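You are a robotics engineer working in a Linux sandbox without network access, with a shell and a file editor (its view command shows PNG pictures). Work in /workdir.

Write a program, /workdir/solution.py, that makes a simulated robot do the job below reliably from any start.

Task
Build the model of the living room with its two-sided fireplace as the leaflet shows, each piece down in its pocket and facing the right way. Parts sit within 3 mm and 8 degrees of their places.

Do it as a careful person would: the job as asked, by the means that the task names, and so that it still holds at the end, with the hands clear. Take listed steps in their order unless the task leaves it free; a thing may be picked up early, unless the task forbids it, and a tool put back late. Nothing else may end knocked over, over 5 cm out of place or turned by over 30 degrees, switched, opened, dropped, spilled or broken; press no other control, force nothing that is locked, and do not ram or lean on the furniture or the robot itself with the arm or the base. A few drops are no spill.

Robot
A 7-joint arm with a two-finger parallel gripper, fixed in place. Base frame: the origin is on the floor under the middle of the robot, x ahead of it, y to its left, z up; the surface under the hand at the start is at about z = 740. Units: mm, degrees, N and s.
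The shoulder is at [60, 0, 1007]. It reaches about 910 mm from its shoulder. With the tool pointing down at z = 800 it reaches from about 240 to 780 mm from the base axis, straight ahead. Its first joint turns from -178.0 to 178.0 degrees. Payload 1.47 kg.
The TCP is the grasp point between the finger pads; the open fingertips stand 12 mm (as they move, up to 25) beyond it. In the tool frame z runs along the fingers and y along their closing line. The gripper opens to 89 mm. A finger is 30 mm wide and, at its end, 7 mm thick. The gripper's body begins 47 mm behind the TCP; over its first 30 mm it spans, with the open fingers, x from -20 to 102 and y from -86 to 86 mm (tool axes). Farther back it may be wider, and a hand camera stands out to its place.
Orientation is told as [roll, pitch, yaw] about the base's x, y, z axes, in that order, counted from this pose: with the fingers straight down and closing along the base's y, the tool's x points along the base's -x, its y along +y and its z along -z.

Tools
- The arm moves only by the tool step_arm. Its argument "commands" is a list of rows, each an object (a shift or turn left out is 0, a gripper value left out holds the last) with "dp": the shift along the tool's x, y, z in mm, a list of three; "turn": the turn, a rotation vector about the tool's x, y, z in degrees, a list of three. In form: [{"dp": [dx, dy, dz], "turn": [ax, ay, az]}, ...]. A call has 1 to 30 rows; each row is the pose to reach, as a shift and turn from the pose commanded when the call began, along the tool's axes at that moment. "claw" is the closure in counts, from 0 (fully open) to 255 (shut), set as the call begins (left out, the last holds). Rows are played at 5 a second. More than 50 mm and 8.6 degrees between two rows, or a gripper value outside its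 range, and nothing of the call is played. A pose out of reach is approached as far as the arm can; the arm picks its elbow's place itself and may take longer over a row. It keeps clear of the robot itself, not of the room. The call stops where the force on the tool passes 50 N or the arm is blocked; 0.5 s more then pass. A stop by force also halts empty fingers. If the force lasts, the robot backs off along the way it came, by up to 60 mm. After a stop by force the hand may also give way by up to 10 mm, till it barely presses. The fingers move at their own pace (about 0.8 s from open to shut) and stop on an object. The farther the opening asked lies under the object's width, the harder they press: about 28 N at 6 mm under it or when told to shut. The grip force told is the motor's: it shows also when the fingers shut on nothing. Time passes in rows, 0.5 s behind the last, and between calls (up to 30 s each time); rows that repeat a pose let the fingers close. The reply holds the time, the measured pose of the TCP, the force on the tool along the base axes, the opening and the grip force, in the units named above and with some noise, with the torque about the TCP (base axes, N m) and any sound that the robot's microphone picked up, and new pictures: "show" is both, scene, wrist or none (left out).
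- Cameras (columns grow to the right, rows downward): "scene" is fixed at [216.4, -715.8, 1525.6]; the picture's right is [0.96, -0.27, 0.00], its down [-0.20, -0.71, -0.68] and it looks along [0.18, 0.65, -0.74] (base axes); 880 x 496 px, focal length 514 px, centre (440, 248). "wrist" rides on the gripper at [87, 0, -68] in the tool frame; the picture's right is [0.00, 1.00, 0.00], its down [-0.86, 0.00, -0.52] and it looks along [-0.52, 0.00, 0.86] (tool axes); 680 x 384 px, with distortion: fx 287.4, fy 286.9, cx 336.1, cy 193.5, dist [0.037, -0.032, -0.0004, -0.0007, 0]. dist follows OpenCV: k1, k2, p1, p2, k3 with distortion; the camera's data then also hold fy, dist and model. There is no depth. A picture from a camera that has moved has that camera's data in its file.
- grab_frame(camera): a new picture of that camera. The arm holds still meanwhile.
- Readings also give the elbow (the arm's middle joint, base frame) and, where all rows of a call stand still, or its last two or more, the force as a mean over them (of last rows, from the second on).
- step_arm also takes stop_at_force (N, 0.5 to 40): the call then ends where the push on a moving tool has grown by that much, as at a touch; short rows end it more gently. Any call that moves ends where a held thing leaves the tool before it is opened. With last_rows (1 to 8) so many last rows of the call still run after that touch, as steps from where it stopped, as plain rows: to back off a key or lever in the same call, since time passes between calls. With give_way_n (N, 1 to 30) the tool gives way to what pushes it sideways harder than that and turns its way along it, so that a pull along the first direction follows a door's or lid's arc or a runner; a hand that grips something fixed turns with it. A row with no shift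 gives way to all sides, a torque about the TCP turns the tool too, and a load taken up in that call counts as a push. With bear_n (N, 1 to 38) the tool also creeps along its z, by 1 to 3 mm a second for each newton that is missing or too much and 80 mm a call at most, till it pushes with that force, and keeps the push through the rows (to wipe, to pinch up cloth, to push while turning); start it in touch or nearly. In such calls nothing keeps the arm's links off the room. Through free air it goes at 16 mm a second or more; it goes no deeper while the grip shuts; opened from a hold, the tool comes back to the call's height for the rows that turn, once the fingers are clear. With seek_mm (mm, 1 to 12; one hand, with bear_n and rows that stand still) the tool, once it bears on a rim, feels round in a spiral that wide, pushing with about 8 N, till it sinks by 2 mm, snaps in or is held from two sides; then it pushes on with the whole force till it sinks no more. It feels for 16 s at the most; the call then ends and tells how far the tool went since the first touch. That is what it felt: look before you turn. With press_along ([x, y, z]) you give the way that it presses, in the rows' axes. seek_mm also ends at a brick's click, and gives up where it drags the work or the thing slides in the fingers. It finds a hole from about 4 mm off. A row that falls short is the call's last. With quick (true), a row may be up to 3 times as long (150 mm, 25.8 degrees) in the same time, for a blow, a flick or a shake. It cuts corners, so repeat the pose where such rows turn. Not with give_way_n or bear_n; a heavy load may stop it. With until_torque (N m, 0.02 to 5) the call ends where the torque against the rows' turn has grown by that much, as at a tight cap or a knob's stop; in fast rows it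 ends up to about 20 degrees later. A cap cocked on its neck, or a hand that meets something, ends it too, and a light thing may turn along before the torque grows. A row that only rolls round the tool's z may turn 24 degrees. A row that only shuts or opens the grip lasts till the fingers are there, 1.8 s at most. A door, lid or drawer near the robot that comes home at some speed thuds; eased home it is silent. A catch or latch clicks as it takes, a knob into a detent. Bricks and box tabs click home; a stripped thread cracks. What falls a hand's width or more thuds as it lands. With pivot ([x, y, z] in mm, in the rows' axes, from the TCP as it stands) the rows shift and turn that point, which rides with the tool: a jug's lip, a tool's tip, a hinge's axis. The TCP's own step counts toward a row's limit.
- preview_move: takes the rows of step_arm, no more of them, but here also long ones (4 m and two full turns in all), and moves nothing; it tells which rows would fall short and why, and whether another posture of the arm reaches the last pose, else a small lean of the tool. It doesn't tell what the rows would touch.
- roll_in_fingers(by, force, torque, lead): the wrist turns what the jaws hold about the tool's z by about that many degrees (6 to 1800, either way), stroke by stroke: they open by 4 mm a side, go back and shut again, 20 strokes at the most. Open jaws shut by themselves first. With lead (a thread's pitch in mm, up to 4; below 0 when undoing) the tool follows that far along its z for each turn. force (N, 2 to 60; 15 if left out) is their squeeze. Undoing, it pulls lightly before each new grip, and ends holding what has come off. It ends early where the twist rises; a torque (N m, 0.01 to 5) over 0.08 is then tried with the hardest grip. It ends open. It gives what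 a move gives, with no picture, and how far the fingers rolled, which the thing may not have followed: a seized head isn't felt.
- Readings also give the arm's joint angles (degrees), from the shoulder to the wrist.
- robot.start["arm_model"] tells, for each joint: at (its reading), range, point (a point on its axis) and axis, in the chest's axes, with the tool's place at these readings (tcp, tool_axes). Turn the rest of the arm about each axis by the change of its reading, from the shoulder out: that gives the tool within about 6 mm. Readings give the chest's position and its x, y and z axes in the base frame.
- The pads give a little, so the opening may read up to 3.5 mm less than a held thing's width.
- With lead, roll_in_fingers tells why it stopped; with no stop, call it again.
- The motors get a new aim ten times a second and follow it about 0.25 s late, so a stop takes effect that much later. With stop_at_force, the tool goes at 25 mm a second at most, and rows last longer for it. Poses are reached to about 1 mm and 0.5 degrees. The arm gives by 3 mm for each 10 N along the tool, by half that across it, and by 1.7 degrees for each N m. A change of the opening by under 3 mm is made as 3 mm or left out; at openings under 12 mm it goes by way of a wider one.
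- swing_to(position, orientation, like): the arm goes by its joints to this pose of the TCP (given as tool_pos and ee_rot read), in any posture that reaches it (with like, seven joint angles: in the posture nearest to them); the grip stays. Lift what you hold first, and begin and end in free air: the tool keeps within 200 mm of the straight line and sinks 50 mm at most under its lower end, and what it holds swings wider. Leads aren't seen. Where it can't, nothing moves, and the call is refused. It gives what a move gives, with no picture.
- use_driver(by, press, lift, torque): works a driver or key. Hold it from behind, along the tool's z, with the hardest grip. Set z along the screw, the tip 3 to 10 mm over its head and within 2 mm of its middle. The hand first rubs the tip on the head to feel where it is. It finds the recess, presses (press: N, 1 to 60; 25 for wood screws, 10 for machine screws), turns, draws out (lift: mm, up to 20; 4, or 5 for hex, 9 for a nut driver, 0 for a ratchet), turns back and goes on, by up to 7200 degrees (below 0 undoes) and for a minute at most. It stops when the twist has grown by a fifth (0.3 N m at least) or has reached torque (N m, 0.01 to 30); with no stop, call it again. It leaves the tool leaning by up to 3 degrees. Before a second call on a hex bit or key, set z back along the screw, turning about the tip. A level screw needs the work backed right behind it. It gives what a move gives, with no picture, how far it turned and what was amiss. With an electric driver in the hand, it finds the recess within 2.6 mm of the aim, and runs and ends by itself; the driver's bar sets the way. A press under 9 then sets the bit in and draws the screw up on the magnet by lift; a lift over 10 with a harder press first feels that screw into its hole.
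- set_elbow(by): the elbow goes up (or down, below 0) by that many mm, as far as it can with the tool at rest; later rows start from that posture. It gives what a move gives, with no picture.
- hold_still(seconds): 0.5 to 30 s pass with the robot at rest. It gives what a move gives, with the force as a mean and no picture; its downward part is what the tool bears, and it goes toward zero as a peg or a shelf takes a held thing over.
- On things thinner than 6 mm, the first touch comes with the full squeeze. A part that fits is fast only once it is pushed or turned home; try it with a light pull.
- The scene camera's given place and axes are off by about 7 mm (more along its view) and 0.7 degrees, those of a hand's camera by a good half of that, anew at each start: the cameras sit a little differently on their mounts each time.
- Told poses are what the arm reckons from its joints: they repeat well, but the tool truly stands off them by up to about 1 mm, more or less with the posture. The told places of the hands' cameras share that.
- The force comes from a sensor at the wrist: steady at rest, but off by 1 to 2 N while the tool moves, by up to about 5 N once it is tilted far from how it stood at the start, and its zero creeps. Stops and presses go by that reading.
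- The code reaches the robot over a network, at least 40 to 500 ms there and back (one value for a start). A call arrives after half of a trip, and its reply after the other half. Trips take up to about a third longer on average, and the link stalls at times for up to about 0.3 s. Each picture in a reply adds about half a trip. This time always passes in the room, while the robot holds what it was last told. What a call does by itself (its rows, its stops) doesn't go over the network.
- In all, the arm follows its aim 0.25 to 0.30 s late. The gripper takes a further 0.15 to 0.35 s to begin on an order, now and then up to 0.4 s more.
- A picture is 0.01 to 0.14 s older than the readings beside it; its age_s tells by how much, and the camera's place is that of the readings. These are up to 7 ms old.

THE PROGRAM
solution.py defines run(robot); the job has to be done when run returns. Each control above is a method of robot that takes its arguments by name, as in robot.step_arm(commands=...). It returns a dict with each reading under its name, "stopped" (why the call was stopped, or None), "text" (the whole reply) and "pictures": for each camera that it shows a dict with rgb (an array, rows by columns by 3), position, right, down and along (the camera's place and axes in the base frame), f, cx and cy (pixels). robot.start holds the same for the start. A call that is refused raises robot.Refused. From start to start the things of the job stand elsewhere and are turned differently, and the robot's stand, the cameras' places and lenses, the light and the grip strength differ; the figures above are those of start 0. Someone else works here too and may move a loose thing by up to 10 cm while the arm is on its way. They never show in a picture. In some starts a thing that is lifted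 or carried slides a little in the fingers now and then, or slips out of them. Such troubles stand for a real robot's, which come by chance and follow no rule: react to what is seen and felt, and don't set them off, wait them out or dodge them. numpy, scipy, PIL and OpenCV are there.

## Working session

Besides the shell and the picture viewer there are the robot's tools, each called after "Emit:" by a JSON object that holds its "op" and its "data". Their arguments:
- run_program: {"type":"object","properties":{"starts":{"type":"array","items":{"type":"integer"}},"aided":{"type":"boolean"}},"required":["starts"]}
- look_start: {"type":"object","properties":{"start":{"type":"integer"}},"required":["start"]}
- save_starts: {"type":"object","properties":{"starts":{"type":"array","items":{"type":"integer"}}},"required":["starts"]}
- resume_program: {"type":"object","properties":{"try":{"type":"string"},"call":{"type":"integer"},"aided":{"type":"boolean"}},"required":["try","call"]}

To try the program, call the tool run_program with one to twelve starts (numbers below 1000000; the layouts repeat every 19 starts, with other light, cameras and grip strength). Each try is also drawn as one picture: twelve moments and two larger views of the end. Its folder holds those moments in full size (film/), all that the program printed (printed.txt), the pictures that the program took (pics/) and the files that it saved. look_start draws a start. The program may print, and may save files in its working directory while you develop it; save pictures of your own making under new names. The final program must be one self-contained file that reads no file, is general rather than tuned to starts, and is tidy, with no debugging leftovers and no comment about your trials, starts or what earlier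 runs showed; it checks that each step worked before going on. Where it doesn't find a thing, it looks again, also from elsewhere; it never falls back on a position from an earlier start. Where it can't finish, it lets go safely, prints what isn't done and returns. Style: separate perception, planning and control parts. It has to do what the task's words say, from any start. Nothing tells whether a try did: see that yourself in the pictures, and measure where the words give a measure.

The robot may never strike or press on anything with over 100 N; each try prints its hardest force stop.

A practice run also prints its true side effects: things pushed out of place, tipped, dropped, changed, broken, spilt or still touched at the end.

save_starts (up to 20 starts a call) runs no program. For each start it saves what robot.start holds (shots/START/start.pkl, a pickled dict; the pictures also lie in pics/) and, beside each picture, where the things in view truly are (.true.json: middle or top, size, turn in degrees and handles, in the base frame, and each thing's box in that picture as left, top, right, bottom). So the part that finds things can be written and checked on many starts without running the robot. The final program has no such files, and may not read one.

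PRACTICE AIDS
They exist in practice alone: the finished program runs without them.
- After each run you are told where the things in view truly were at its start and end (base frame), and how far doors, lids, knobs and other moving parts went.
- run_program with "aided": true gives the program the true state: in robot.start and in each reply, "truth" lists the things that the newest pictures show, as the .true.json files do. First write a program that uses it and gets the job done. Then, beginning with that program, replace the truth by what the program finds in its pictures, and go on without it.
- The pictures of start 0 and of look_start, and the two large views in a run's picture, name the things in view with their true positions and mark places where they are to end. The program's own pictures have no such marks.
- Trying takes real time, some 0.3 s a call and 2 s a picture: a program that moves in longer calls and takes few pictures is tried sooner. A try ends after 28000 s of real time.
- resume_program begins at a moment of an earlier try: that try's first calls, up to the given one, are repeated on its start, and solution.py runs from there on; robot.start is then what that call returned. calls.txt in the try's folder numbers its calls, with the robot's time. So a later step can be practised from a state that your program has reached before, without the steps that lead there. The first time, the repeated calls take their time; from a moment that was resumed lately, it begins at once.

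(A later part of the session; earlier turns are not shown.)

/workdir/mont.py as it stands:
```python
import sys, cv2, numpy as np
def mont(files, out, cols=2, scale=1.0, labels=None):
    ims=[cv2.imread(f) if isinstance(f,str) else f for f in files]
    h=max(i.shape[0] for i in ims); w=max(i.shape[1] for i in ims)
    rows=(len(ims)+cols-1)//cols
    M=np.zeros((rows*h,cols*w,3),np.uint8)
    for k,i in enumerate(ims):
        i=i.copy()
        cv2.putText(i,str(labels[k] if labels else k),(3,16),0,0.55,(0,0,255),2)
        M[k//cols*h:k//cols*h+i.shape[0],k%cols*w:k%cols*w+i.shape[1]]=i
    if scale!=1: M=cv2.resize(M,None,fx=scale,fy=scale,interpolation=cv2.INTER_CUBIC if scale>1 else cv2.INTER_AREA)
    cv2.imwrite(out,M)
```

```bash
cd /workdir && wc -l src/*.py && cat src/g_grasping.py | head -70 && cat src/f_planning.py | head -75
```

```text
  332 src/a_geometry.py
  102 src/b_kit.py
  106 src/c_robot.py
  269 src/d_vision.py
  205 src/e_finding.py
  146 src/f_planning.py
  131 src/g_grasping.py
   45 src/h_control.py
 1336 total
# ======================================================================================
# Planning: how to hold a piece, and by which moves to bring it to its place
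# ======================================================================================

PAD_WIDTH, PAD_LENGTH, JAW_DEPTH = 30, 41, 54


def thickness_maps(shape, axes):
    """The shape's two outer faces along the middle one of the axes, on a millimetre grid round its middle."""
    half = np.abs(axes.T) @ (shape.high - shape.middle)
    grids = [np.arange(-np.ceil(h) - 1, np.ceil(h) + 1, step) + step / 2 for h, step in zip(half, (1, 0.5, 1))]
    solid = (shape.material_at(shape.middle + lattice(*grids) @ axes.T) != AIR).reshape([len(g) for g in grids])
    faces = [np.where(solid, side * grids[1][:, None] + 0.25, -999).max(1) for side in (1, -1)]
    return np.stack(faces, -1).astype(np.float32), np.array([grids[0][0], grids[2][0]])


def pad_fits(shape, axes, faces, corner, swing):
    """The places of the pads on the faces, with the hand swung so far about its closing line."""
    hand = axes @ turn([0, swing, 0])
    mass, extent = (shape.centre_of_mass - shape.middle) @ hand, (shape.edges.point - shape.middle) @ hand
    across = mass[0] + np.arange(-45, 46) + 0.5
    along = np.arange(extent[:, 2].min() - JAW_DEPTH + 3, extent[:, 2].max()) + 0.5
    pixels = (lattice(across, [0], along) @ turn([0, swing, 0]).T)[:, [0, 2]] - corner
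    maps = sample(faces, pixels[:, ::-1].reshape(len(across), len(along), 2), cv2.INTER_NEAREST)
    x, z = np.meshgrid(np.arange(PAD_WIDTH) - (PAD_WIDTH - 1) / 2, np.arange(-PAD_LENGTH, 0) + 0.5, indexing="ij")
    for first, last in itertools.product(range(0, 61, 6), range(JAW_DEPTH, len(along) + 1, 2)):
        jaws = maps[first:first + PAD_WIDTH, :last]
        outer = jaws.max((0, 1))
        touch = (jaws[:, -PAD_LENGTH:] > outer - 0.9).all(-1)
        if not 3 < outer.sum() < FULL_OPENING - 2 * FINGER_GAP or touch.sum() < 25 or jaws[:, :-JAW_DEPTH].max(initial=-999) > -999:
            continue
        contact = np.c_[x[touch], z[touch]]
        spreads = np.sqrt(np.maximum(np.linalg.eigvalsh(np.cov(contact.T)), 0.01))
        tip = np.array([across[first] + (PAD_WIDTH - 1) / 2, (outer[0] - outer[1]) / 2, along[last - 1] + 0.5])
        lever = (tip + np.insert(contact.mean(0), 1, 0) - mass) * [1, 0.7, 0.3]
        cost = (10 / np.linalg.norm(spreads) + 3 / spreads[0] + np.linalg.norm(lever) / 10
                + (contact[:, 0].mean() / 7) ** 2 + (6 / contact[:, 1].min()) ** 2 + (contact[:, 1].mean() / 30) ** 2)
        if cost < 7:
            yield cost, outer.sum(), make_pose(shape.middle + hand @ (tip - UP * tip_length(outer.sum())), hand)


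@cache
def grasps(shape):
    """Ways to hold the shape: the tool's pose in its axes, the width held, and a cost for a weak hold."""
    found = []
    for shift in (0, 1, 2) if shape.folds else (0,):
        axes = np.roll(np.eye(3), shift, 0)
        faces, corner = thickness_maps(shape, axes)
        for swing in range(0, 360, 15):
            fits = sorted(pad_fits(shape, axes, faces, corner, swing), key=lambda fit: fit[0])
            kept = thinned(np.array([pose[:3, 3] @ pose[:3, :3] for *_, pose in fits]).reshape(-1, 3), [6, 6, 4])
            for cost, width, pose in [fits[i] for i in sorted(kept)[:36]]:
                found += [(pose @ flat_pose(0, 0, 0, flip), width, cost) for flip in (0, 180)]
    return Samples(zip(("pose", "width", "cost"), map(np.array, zip(*found))))


def twins(shape, pose):
    """The poses in which the shape looks the same; for a round one, some of them."""
    if shape.folds:
        return [pose @ flat_pose(0, 0, 0, 360 / shape.folds * i) for i in range(shape.folds)]
    level = heading(pose[2, :2]) if abs(pose[2, 2]) < 0.9 else -heading(pose[:3, 0])
    return [pose @ flat_pose(0, 0, 0, level + spin) for spin in range(0, 360, 20)]


def opening_for(width):
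    return min(round(width + 2 * FINGER_GAP), FULL_OPENING)


@dataclass
class Transfer:
# ======================================================================================
# Planning: what is in the way, where to look from, and how to get there
# ======================================================================================

MAP_LOW, MAP_SIZE = np.array([-720, -380]), np.array([1440, 800])
MAX_LEAN = 58.0
FINGER_GAP = 5.0


def block_skin(block, step):
    """Points on those faces of a part of the hand that can look downward."""
    points = lattice(*[np.linspace(low, high, int(np.ceil((high - low) / step)) + 1) for low, high in block.T])
    return points[np.isclose(points[:, 0], block[0, 0]) | np.isclose(points, block[1])[:, [0, 2]].any(1)]


@cache
def hand_points(opening):
    """The hand's outline in the tool frame; the fingertips also as they stand once they have closed on a piece."""
    fingers, closed = finger_blocks(opening), finger_blocks(max(opening - 2 * FINGER_GAP - 2, 0))
    fingers[:4, 1, 2] += closed[0, 1, 2] - fingers[0, 1, 2]
    return np.vstack([block_skin(block, 6) for block in fingers[:4]]
                     + [block_skin(block, 13) for block in (*fingers[4:], *BODY_BLOCKS)])


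def apply_all(poses, points):
    return points @ poses[:, :3, :3].transpose(0, 2, 1) + poses[:, None, :3, 3]


class Terrain:
    """The height of whatever stands on the table, on a millimetre map; what clears it can also be lifted."""

    def __init__(self, frame, bodies):
        self.local = inverse(frame)
        x, y = np.meshgrid(*[low + np.arange(size) for low, size in zip(MAP_LOW, MAP_SIZE)], indexing="ij", sparse=True)
        behind = y - BACK_OF_WORKPLACE
        self.heights = np.maximum(behind * np.where(behind > 185, 10, 1.75), 135 * ((behind > 0) & (np.abs(x) > 250)))
        self.heights = (self.heights + frame[2, 3]).astype(np.float32)
        self.add(bodies)

    def add(self, bodies):
        for body in bodies:
            points = body.points
            np.maximum.at(self.heights, self.cells(points), points[:, 2])
        self.heights = cv2.morphologyEx(self.heights, cv2.MORPH_CLOSE, np.ones((5, 5)))
        self.widened = {}

    def plus(self, body):
        terrain = copy.copy(self)
        terrain.heights = self.heights.copy()
        terrain.add([body])
        return terrain

    def cells(self, points):
        cells = np.clip(np.rint(apply(self.local, points)[..., :2] - MAP_LOW).astype(int), 0, MAP_SIZE - 1)
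        return cells[..., 0], cells[..., 1]

    def heights_within(self, margin):
        """The map of the greatest height within the margin of each place."""
        if margin not in self.widened:
            kind = cv2.MORPH_ELLIPSE if margin < 10 else cv2.MORPH_RECT
            self.widened[margin] = cv2.dilate(self.heights, cv2.getStructuringElement(kind, (2 * margin + 1,) * 2))
        return self.widened[margin]

    def headroom(self, poses, points, *margins):
        """For each margin and pose, how far the points that ride with the pose stay above the terrain."""
        placed = apply_all(poses, points)
        cells = self.cells(placed)
        return np.array([(placed[..., 2] - self.heights_within(margin)[cells]).min(1) for margin in margins])


def glide(start, goal, about=0.0, step=40.0):
    """Poses on the straight way to the goal, short enough for rows; the hand yaws by roughly the given angle."""
    (yaw, lean), (end_yaw, end_lean) = split_turn(start[:3, :3]), split_turn(goal[:3, :3])
    spin, shift = about + wrap(end_yaw - yaw - about), goal[:3, 3] - start[:3, 3]
    count = int(max(np.linalg.norm(shift) / step, (abs(spin) + 1.1 * np.linalg.norm(end_lean - lean)) / 7.8)) + 1
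```

```bash
cd /workdir; ls -la . src dev; wc -l src/*.py; cat build.py lib.py
```

```text
.:
total 236
drwxr-xr-x  9 agent agent  4096 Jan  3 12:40 .
drwxr-xr-x 22 root  root   4096 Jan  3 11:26 ..
-rw-r--r--  1 agent agent  2955 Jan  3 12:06 base0.py
-rw-r--r--  1 agent agent   194 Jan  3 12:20 build.py
-rw-r--r--  1 agent agent  6278 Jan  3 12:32 cal.pkl
-rw-r--r--  1 agent agent  2079 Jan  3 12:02 crops.py
-rw-r--r--  1 agent agent 36373 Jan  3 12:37 d1.pkl
-rw-r--r--  1 agent agent 32761 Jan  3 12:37 d2.pkl
-rw-r--r--  1 agent agent  2165 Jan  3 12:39 data.py
-rw-r--r--  1 agent agent  1349 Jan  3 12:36 det.py
drwxr-xr-x  2 agent agent  4096 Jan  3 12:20 dev
-rw-r--r--  1 agent agent  5362 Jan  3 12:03 dimfit.py
-rw-r--r--  1 agent agent  1042 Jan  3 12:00 geo.py
-rw-r--r--  1 agent agent   244 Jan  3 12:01 he0.pkl
-rw-r--r--  1 agent agent  1525 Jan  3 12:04 items.pkl
-rw-r--r--  1 agent agent  1671 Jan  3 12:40 lathefit.py
-rw-r--r--  1 agent agent   255 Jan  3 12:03 lib.py
-rw-r--r--  1 agent agent   637 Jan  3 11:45 mont.py
-rw-r--r--  1 agent agent  2909 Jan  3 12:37 o1
-rw-r--r--  1 agent agent  2183 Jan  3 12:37 o2
drwxr-xr-x  2 agent agent  4096 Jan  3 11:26 pics
-rw-r--r--  1 agent agent  3625 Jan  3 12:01 platefit.py
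-rw-r--r--  1 agent agent  3200 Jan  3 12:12 plates.pkl
drwxr-xr-x 26 agent agent  4096 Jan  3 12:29 runs
drwxr-xr-x 21 agent agent  4096 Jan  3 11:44 shots
-rw-r--r--  1 agent agent 45785 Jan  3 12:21 solution.py
drwxr-xr-x  2 agent agent  4096 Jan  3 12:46 src
drwxr-xr-x  3 agent agent  4096 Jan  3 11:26 start0
-rw-r--r--  1 agent agent   378 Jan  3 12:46 t.py
drwxr-xr-x  2 agent agent  4096 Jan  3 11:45 v

dev:
total 12
drwxr-xr-x 2 agent agent 4096 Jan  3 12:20 .
drwxr-xr-x 9 agent agent 4096 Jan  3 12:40 ..
-rw-r--r-- 1 agent agent 1711 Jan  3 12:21 survey.py

src:
total 88
drwxr-xr-x 2 agent agent  4096 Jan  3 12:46 .
drwxr-xr-x 9 agent agent  4096 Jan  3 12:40 ..
-rw-r--r-- 1 agent agent 14910 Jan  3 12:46 a_geometry.py
-rw-r--r-- 1 agent agent  6050 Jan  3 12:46 b_kit.py
-rw-r--r-- 1 agent agent  5170 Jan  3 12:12 c_robot.py
-rw-r--r-- 1 agent agent 13916 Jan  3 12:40 d_vision.py
-rw-r--r-- 1 agent agent 11748 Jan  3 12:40 e_finding.py
-rw-r--r-- 1 agent agent  7491 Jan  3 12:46 f_planning.py
-rw-r--r-- 1 agent agent  7397 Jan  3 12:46 g_grasping.py
-rw-r--r-- 1 agent agent  1861 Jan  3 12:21 h_control.py
  332 src/a_geometry.py
  102 src/b_kit.py
  106 src/c_robot.py
  269 src/d_vision.py
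  205 src/e_finding.py
  146 src/f_planning.py
  131 src/g_grasping.py
   45 src/h_control.py
 1336 total
import glob,sys
s=''.join(open(f).read() for f in sorted(glob.glob('/workdir/src/*.py')))
for f in sys.argv[1:]: s+='\n\n'+open(f).read()
open('/workdir/solution.py','w').write(s.rstrip()+'\n')
import glob,sys,types
_m=sys.modules[__name__]
for _f in sorted(glob.glob('/workdir/src/*.py')): exec(compile(open(_f).read(),_f,'exec'),globals())
import pickle,json,time
from mont import mont
np.set_printoptions(precision=2,suppress=True,linewidth=170)
```

```bash
cd /workdir; cat src/a_geometry.py src/b_kit.py
```

```text
import copy
import itertools
from dataclasses import dataclass, field
from functools import cache, cached_property

import cv2
import numpy as np
from scipy import ndimage
from scipy.spatial import ConvexHull, cKDTree
from scipy.spatial.transform import Rotation

# ======================================================================================
# Geometry: poses are 4 x 4 matrices, lengths are in mm and angles in degrees
# ======================================================================================

UP = np.array([0.0, 0.0, 1.0])


def unit(v):
    v = np.asarray(v, float)
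    return v / np.maximum(np.linalg.norm(v, axis=-1, keepdims=True), 1e-12)


def dot(a, b):
    return np.einsum("...i,...i->...", a, b)


def turn(vector):
    return Rotation.from_rotvec(vector, degrees=True).as_matrix()


def turn_vector(matrix):
    return Rotation.from_matrix(matrix).as_rotvec(degrees=True)


def make_pose(position=(0, 0, 0), rotation=np.eye(3)):
    pose = np.eye(4)
    pose[:3, :3], pose[:3, 3] = rotation, position
    return pose


def flat_pose(x, y, z, yaw=0.0):
    return make_pose((x, y, z), turn(UP * yaw))


def inverse(pose):
    return make_pose(-pose[:3, :3].T @ pose[:3, 3], pose[:3, :3].T)


def apply(pose, points):
    return np.asarray(points) @ pose[:3, :3].T + pose[:3, 3]


def shifted(pose, by):
    return make_pose(pose[:3, 3] + by, pose[:3, :3])


def nudged(pose, twist):
    """The pose shifted by twist[:3] and turned about its own origin by twist[3:], in outer axes."""
    return make_pose(pose[:3, 3] + twist[:3], turn(twist[3:]) @ pose[:3, :3])


def twist_between(start, end):
    return np.r_[end[:3, 3] - start[:3, 3], turn_vector(end[:3, :3] @ start[:3, :3].T)]


def heading(vector):
    return np.degrees(np.arctan2(vector[1], vector[0]))


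def direction(angle):
    return np.array([np.cos(np.radians(angle)), np.sin(np.radians(angle)), 0.0])


def wrap(angle, period=360.0):
    return (angle + period / 2) % period - period / 2


def angle_between(a, b):
    return np.degrees(np.arccos(np.clip(dot(unit(a), unit(b)), -1, 1)))


def spread(low, high, step):
    """The middles of equal cells, about one step long, that fill the interval."""
    count = max(1, round((high - low) / step))
    return low + (np.arange(count) + 0.5) * (high - low) / count


def lattice(*axes):
    return np.stack(np.meshgrid(*axes, indexing="ij"), -1).reshape(-1, len(axes)).astype(float)


def thinned(points, step):
    """The indices of one point for each cell of that size."""
    return np.unique(np.floor(points / step + 0.37), axis=0, return_index=True)[1]


class Box:
    """A block of one material; a block of AIR is a recess in the solids listed before it."""

    def __init__(self, material, x, y, z, bevel=0.0):
        spans = [(-s / 2, s / 2) if np.isscalar(s) else s for s in (x, y, z)]
        self.material, self.bevel = material, bevel
        self.low, self.high = np.array(spans, float).T

    def contains(self, points):
        return np.all((points > self.low) & (points < self.high), -1)

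    def creases(self, step):
        """Points along the edges, with the edges' directions."""
        for axis in range(3):
            axes = [(self.low[i], self.high[i]) for i in range(3)]
            if self.high[axis] - self.low[axis] > 3:
                axes[axis] = spread(self.low[axis] + 1, self.high[axis] - 1, step)
                points = lattice(*axes)
                yield points, np.tile(np.eye(3)[axis], (len(points), 1))

    def faces(self, step):
        """Points on the faces, with their outward normals and the area each stands for."""
        for axis, side in itertools.product(range(3), (-1, 1)):
            axes = [spread(self.low[i], self.high[i], step) for i in range(3)]
            axes[axis] = [self.high[axis] if side > 0 else self.low[axis]]
            points = lattice(*axes)
            area = np.prod(np.delete(self.high - self.low, axis)) / len(points)
            yield points, np.tile(side * np.eye(3)[axis], (len(points), 1)), area


class Lathe:
    """A turned solid about an upright axis, given as (radius, height) from the bottom up."""

    bevel = 0.0

    def __init__(self, material, profile, at=(0.0, 0.0)):
        self.material, self.profile, self.centre = material, np.array(profile, float), np.r_[at, 0.0]
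        radius = self.profile[:, 0].max()
        self.low = self.centre + [-radius, -radius, self.profile[0, 1]]
        self.high = self.centre + [radius, radius, self.profile[-1, 1]]

    def contains(self, points):
        p = points - self.centre
        limit = np.interp(p[..., 2], self.profile[:, 1], self.profile[:, 0], left=-1, right=-1)
        return np.hypot(p[..., 0], p[..., 1]) < limit

    def ring(self, radius, height, step):
        angles = spread(0, 2 * np.pi, min(step / max(radius, 0.1), 1.0))
        outward = np.c_[np.cos(angles), np.sin(angles), np.zeros(len(angles))]
        return self.centre + radius * outward + UP * height, outward

    def creases(self, step):
        for radius, height in self.profile[self.profile[:, 0] > 1.5]:
            points, outward = self.ring(radius, height, step)
            yield points, np.cross(UP, outward)

    def outline(self, step):
        """Rows of radius, height, the normal's radial and upward parts, and length, along the profile."""
        line = np.vstack([(0, self.low[2]), self.profile, (0, self.high[2])])
        rows = []
        for a, b in zip(line[:-1], line[1:]):
            length, slope = np.linalg.norm(b - a), unit(b - a)
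            places = spread(0, length, step) if length > 0 else []
            rows += [(*(a + slope * s), slope[1], -slope[0], length / len(places)) for s in places]
        return np.array(rows)

    def faces(self, step):
        for radius, height, radial, upward, length in self.outline(step):
            points, outward = self.ring(radius, height, step)
            yield points, radial * outward + upward * UP, 2 * np.pi * radius * length / len(points)

    @cached_property
    def flanks(self):
        rows = self.outline(1.5)
        return rows[rows[:, 2] > 0.2]

    def limbs(self, eye):
        """Where the curved surface turns away from the eye: points, directions and normals."""
        radius, height, radial, upward, _ = self.flanks.T
        eye = eye - self.centre
        cosine = (radius - upward * (eye[2] - height) / radial) / max(np.hypot(eye[0], eye[1]), 1e-6)
        rows = np.tile(np.flatnonzero(np.abs(cosine) < 0.97), 2)
        angle = np.arctan2(eye[1], eye[0]) + np.arccos(cosine[rows]) * np.repeat([1, -1], len(rows) // 2)
        outward = np.c_[np.cos(angle), np.sin(angle), np.zeros(len(angle))]
        points = self.centre + radius[rows, None] * outward + height[rows, None] * UP
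        along = radial[rows, None] * UP - upward[rows, None] * outward
        return points, along, radial[rows, None] * outward + upward[rows, None] * UP


class Samples(dict):
    """Named arrays of one length."""

    __getattr__ = dict.__getitem__

    @property
    def count(self):
        return len(next(iter(self.values())))

    def where(self, which):
        return Samples({name: values[which] for name, values in self.items()})

    @staticmethod
    def joined(parts):
        return Samples({name: np.concatenate([part[name] for part in parts]) for name in parts[0]})


class Shape:
    """A body made of solids, with the samples by which it is found in pictures and kept clear of."""

    def __init__(self, *solids, step=2.0):
        self.solids, self.step = solids, step
        self.low = np.min([s.low for s in solids if s.material != AIR], 0)
        self.high = np.max([s.high for s in solids if s.material != AIR], 0)
        self.middle = (self.low + self.high) / 2
        self.radius = np.linalg.norm(self.high - self.middle)

    def material_at(self, points):
        material = np.zeros(points.shape[:-1], int)
        for solid in self.solids:
            material[solid.contains(points)] = solid.material
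        return material

    @cached_property
    def skin(self):
        parts = []
        for solid in self.solids:
            for points, normals, area in solid.faces(1.5 * self.step):
                normals = -normals if solid.material == AIR else normals
                material = self.material_at(points - 0.05 * normals)
                bare = (self.material_at(points + 0.05 * normals) == AIR) & (material != AIR)
                bare &= (material == solid.material) | (solid.material == AIR)
                parts.append(Samples(point=points, normal=normals, material=material,
                                     area=np.full(len(points), area)).where(bare))
        return Samples.joined(parts)

    @cached_property
    def edges(self):
        """Points on the body's edges, each with the normals, widths and materials of the two faces there."""
        parts = [Samples(point=p, along=t, bevel=np.full(len(p), s.bevel))
                 for s in self.solids for p, t in s.creases(self.step)]
        edges = Samples.joined(parts)
        first = unit(np.cross(edges.along, np.where(np.abs(edges.along[:, 2:]) > 0.9, [1.0, 0, 0], UP)))
        second = np.cross(edges.along, first)
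        angles = spread(0, 2 * np.pi, 2 * np.pi / 48)
        ring = np.cos(angles)[:, None] * first[:, None] + np.sin(angles)[:, None] * second[:, None]
        empty = self.material_at(edges.point[:, None] + 0.2 * ring) == AIR
        outward = unit((ring * empty[..., None]).sum(1))
        bend = (np.pi * empty.mean(1) - np.pi / 2)[:, None, None]
        sideways = np.cross(edges.along, outward)[:, None] * np.array([1, -1])[:, None]
        normals = np.cos(bend) * outward[:, None] + np.sin(bend) * sideways
        runs = np.cos(bend) * sideways - np.sin(bend) * outward[:, None]
        walk = edges.point[:, None, None] + runs[:, :, None] * np.arange(0.5, 12, 0.5)[:, None]
        under = self.material_at(walk - 0.1 * normals[:, :, None])
        same = (under == under[..., :1]) & (self.material_at(walk + 0.3 * normals[:, :, None]) == AIR)
        edges.update(point=edges.point - 0.4 * (edges.bevel * (bend[:, 0, 0] > 0.1))[:, None] * outward,
                     outward=outward, bend=np.degrees(2 * bend[:, 0, 0]), normals=normals,
                     spans=runs * 0.5 * (1 + np.cumprod(same, -1).sum(-1))[..., None], materials=under[..., 0])
        real = empty.any(1) & ~empty.all(1)
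        real &= (np.abs(edges.bend) > 25) | (edges.materials[:, 0] != edges.materials[:, 1])
        edges = edges.where(real)
        twins = cKDTree(np.c_[edges.point, 3 * np.abs(edges.along)]).query_pairs(0.5 * self.step, output_type="ndarray")
        return edges.where(~np.isin(np.arange(edges.count), twins[:, 1]))

    @cached_property
    def folds(self):
        """In how many ways the body looks the same when turned about its upright axis; 0 if it is round."""
        inside = self.skin.point - 0.3 * self.skin.normal
        alike = [np.mean(self.material_at(inside @ turn(UP * angle)) == self.material_at(inside)) > 0.96 for angle in (37, 180)]
        return 0 if alike[0] else 2 if alike[1] else 1

    @cached_property
    def centre_of_mass(self):
        return np.argwhere(self.core).mean(0) + 0.5 + self.low

    @cached_property
    def rests(self):
        """The poses in which the body lies still on level ground under its middle, the upright one first."""
        corners = self.edges.point[ConvexHull(self.edges.point).vertices]
        span = np.arange(-24, 25)
        tips = lattice(span, span if self.folds else [0], [0])
        sides = {0: [(90, 0, 0)], 2: [(90, 0, 0), (0, 90, 0)], 1: [(90, 0, 0), (0, 90, 0), (-90, 0, 0), (0, -90, 0)]}
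        rests = [np.eye(4)]
        for side in sides[self.folds] + [(180, 0, 0)]:
            rotations = turn(tips) @ turn(side)
            heights = (rotations[:, 2] @ (self.centre_of_mass - corners).T).max(1) + 0.004 * np.linalg.norm(tips, axis=1)
            dips = (ndimage.minimum_filter(heights.reshape(len(span), -1), 5).ravel() == heights) & (np.abs(tips).max(1) < 24)
            if dips.any():
                rotation = rotations[np.where(dips, heights, np.inf).argmin()]
                rests.append(make_pose(np.r_[-(rotation @ self.middle)[:2], -(corners @ rotation[2]).min()], rotation))
        return rests

    @cached_property
    def core(self):
        """Millimetre cells that lie well inside the body."""
        axes = [np.arange(a + 0.5, b + 0.5) for a, b in zip(self.low, self.high)]
        cells = lattice(*axes)
        inside = np.ones(len(cells), bool)
        for offset in 0.7 * np.vstack([np.eye(3), -np.eye(3)]):
            inside[inside] = self.material_at(cells[inside] + offset) != AIR
        return inside.reshape([len(a) for a in axes])

    def hides(self, points, eye):
        """Which of the points, in the body's own axes, the body hides from the eye."""
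        rays = unit(eye - points)
        rays[np.abs(rays) < 1e-9] = 1e-9
        a, b = (self.low - points) / rays, (self.high - points) / rays
        enter, leave = np.maximum(np.minimum(a, b).max(1), 0.5), np.maximum(a, b).min(1)
        hidden = leave > enter + 1
        if hidden.any():
            enter, depth = enter[hidden], (leave - enter)[hidden]
            steps = enter[:, None] + depth[:, None] * spread(0, 1, 2 / depth.max())
            cells = (points[hidden, None] + rays[hidden, None] * steps[..., None] - self.low).astype(int)
            cells = np.minimum(cells, np.array(self.core.shape) - 1)
            hidden[hidden] = self.core[cells[..., 0], cells[..., 1], cells[..., 2]].any(1)
        return hidden

    def contours(self, eye):
        """The edges and limbs that face the eye, with their kind and the faces that show beside them."""
        edges = self.edges
        facing = dot(edges.normals, unit(eye - edges.point)[:, None]) > 0
        rim = (facing.sum(1) == 1) & (edges.bend > 0)
        parts = [Samples(point=edges.point, along=edges.along, outward=edges.outward, rim=rim, bend=edges.bend,
                         spans=edges.spans, facing=facing, materials=edges.materials).where(rim | facing.all(1))]
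        for solid in self.solids:
            if isinstance(solid, Lathe) and solid.material != AIR:
                points, along, normals = solid.limbs(eye)
                n = len(points)
                parts.append(Samples(point=points, along=along, outward=normals, rim=np.ones(n, bool),
                                     bend=np.full(n, 90.0), spans=np.repeat(-solid.profile[:, 0].max() * normals[:, None], 2, 1),
                                     facing=np.tile([True, False], (n, 1)), materials=np.full((n, 2), solid.material)
                                     ).where(self.material_at(points + 0.2 * normals) == AIR))
        contours = Samples.joined(parts)
        return contours.where(~self.hides(contours.point + 0.3 * contours.outward, eye))


# ======================================================================================
# The kit: each piece stands on its origin, and its front, if it has one, looks along -y
# ======================================================================================

(AIR, WOOD, POCKET, STONE, BLACK, CORK, TAUPE, TAN, WHITE, BIRCH, SCREEN, GREEN, CREAM, CUSHION, WALNUT,
 FLAME, RED, SHADE, BRASS, LEAF, NAVY, GLASS, LAWN, FELT) = range(24)


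# How each material's upper faces look in the light that gives the plate its colour here.
PAINTS = {WOOD: [(190, 156, 110)], POCKET: [(93, 81, 73)], STONE: [(141, 135, 127)], BLACK: [(60, 60, 59)],
          CORK: [(172, 124, 77)], TAUPE: [(161, 142, 119)], TAN: [(180, 133, 88)], WHITE: [(215, 211, 203)],
          BIRCH: [(199, 164, 119)], SCREEN: [(165, 188, 212), (170, 134, 107), (185, 185, 190)], GREEN: [(130, 156, 84)],
          CREAM: [(200, 186, 155)], CUSHION: [(140, 66, 48)], WALNUT: [(89, 68, 57)], FLAME: [(205, 122, 52)],
          RED: [(165, 66, 58)], SHADE: [(168, 91, 61)], BRASS: [(160, 122, 48)], LEAF: [(78, 108, 66)],
          NAVY: [(62, 69, 84)], GLASS: [(150, 178, 200), (130, 165, 130), (195, 205, 200)], LAWN: [(88, 112, 62)],
          FELT: [(125, 124, 121)]}


def flame(y, tip):
    return Lathe(FLAME, [(3.8, 16), (4.9, 19), (0.3, tip)], (0, y))


SHAPES = {
    "hearth": Shape(Box(STONE, 44, 84, (0, 16)), Box(AIR, 19, 29, (11, 16)),
                    Box(AIR, 31, (21.5, 34.5), (11, 16)), Box(AIR, 31, (-34.5, -21.5), (11, 16))),
    "fire": Shape(Box(WALNUT, 18, 28, (0, 16)), flame(-8.5, 26), flame(0, 30), flame(8.5, 26)),
    "firebox": Shape(Box(BLACK, 30, 68, (0, 46)), Box(AIR, 30, 44, (0, 36)), Box(BLACK, 14, 30, (46, 63))),
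    "mantel": Shape(Box(CORK, 42, 78, (0, 10)), Box(AIR, 15, 31, (0, 10))),
    "chimney": Shape(Box(TAUPE, 32, 64, (0, 46))),
    "corner": Shape(Box(TAN, 42, 42, (0, 20), 1), Box(TAN, 42, (11, 21), (20, 42), 1.5),
                    Box(TAN, (11, 21), (-21, 11), (20, 42), 1.5), Box(TAN, (-20.8, 11), (-20.8, 11), (20, 24), 2)),
    "seat": Shape(Box(TAN, 42, 42, (0, 20), 1), Box(TAN, 42, (11, 21), (20, 42), 1.5),
                  Box(TAN, 41.6, (-20.8, 11), (20, 24), 2)),
    "coffee table": Shape(Box(WHITE, 36, 52, (0, 8), 1), Box(WHITE, 26, 42, (8, 15)), Box(WHITE, 36, 52, (15, 24), 1)),
    "media unit": Shape(Box(WHITE, 104, 26, (0, 19)), Box(BIRCH, 104, 26, (19, 26)), Box(AIR, 33, 17, (22, 26))),
    "television": Shape(Box(BLACK, 33, 16, (0, 3)), Box(BLACK, 10, 5, (3, 8)), Box(BLACK, 64, 7, (8, 45)),
                        Box(SCREEN, 60, (-3.5, -2), (10, 43))),
    "armchair": Shape(Box(CREAM, 36, 38, (0, 23)), Box(CREAM, 36, (10, 19), (23, 52), 1.5),
                      Box(CREAM, (12, 18), (-19, 10), (23, 34), 1.5), Box(CREAM, (-18, -12), (-19, 10), (23, 34), 1.5),
                      Box(CUSHION, 21, (3, 10), (23, 40), 2.5)),
    "ottoman": Shape(Lathe(GREEN, [(13.5, 0), (13.5, 21), (12, 24.2)])),
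    "pedestal": Shape(Lathe(WALNUT, [(14, 0), (14, 7), (6, 8), (4, 14), (4, 31), (20, 31), (20, 40)]),
                      Lathe(AIR, [(8, 35), (8, 40)])),
    "vase": Shape(Lathe(RED, [(7.2, 0), (7.2, 6.3), (8.7, 9.3), (9.9, 16.5), (10.1, 22), (7.6, 26.5), (8, 28.5)])),
    "window": Shape(Box(WHITE, 104, 26, (0, 18)), Box(WHITE, 104, (3, 13), (18, 76)),
                    Box(LAWN, 103, (-12.7, 3), (18, 24), 1.5), Box(GLASS, 94, (3, 4), (32, 70))),
    "lamp": Shape(Lathe(BRASS, [(12.7, 0), (12.7, 7), (2.7, 8), (2.7, 54)]), Lathe(SHADE, [(13, 54), (11.4, 74)])),
    "plant": Shape(Lathe(NAVY, [(12, 0), (12, 23), (10, 24)]), Lathe(LEAF, [(8.5, 24), (12, 28.5), (13.3, 37), (9, 48.5), (0.5, 55)])),
}

PLATE_SIZE = np.array([340.0, 250.0, 20.0])
POCKET_DEPTH = 5.0
BACK_OF_WORKPLACE = 170.0  # farther behind the plate's middle stand the leaflet, the wall and other things

# The pockets' middles and sizes, with x to the right and y upward as in the leaflet's view from above.
POCKETS = [((25, 0), (45, 85)), ((-138, -93), (43, 43)), ((-138, -46), (43, 43)), ((-91, -93), (43, 43)),
           ((-98, 98), (105, 27)), ((-66, -12), (37, 53)), ((138, 42), (39, 37)), ((138, -80), (39, 37)),
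           ((104, 100), (105, 27)), ((82, 42), (28,)), ((82, -80), (28,)), ((132, -19), (29,)),
           ((-14, -96), (27,)), ((-4, 98), (25,))]


def pocket(material, middle, size, low, high):
    if len(size) == 1:
        return Lathe(material, [(size[0] / 2, low), (size[0] / 2, high)], middle)
    return Box(material, *[(m - s / 2, m + s / 2) for m, s in zip(middle, size)], (low, high))


PLATE = Shape(Box(WOOD, *PLATE_SIZE[:2], (-PLATE_SIZE[2], 0)),
              Box(POCKET, *(PLATE_SIZE[:2] - 8), (-POCKET_DEPTH - 2, -POCKET_DEPTH)),
              *[pocket(AIR, middle, size, -POCKET_DEPTH, 0) for middle, size in POCKETS], step=3.0)
TRAY_FLOOR = 5.0
TRAY = Shape(Box(WOOD, 233, 323, (0, 10)), Box(FELT, 220, 310, (4, TRAY_FLOOR)), Box(AIR, 220, 310, (TRAY_FLOOR, 10)), step=3.0)


@dataclass(eq=False)
class Step:
    """A piece's place: on the plate or on an earlier step's piece, and how deep it goes in."""

    kind: str
    x: float = 0.0
    y: float = 0.0
    yaw: float = 0.0
    on: str = "plate"
    floor: float = -POCKET_DEPTH
    depth: float = POCKET_DEPTH

    @property
    def place(self):
        return flat_pose(self.x, self.y, self.floor, self.yaw)


LEAFLET = [
    Step("hearth", 25, 0), Step("fire", on="hearth", floor=11), Step("firebox", on="hearth", floor=11),
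    Step("mantel", on="firebox", floor=46, depth=17), Step("chimney", on="firebox", floor=56, depth=7),
    Step("corner", -138, -93, 180), Step("seat", -138, -46, 90), Step("seat", -91, -93, 180),
    Step("media unit", -98, 98), Step("coffee table", -66, -12), Step("television", on="media unit", floor=22, depth=4),
    Step("armchair", 138, 42, -90), Step("armchair", 138, -80, -90), Step("ottoman", 82, 42), Step("ottoman", 82, -80),
    Step("pedestal", 132, -19), Step("vase", on="pedestal", floor=35),
    Step("window", 104, 100), Step("lamp", -14, -96), Step("plant", -4, 98),
]
```

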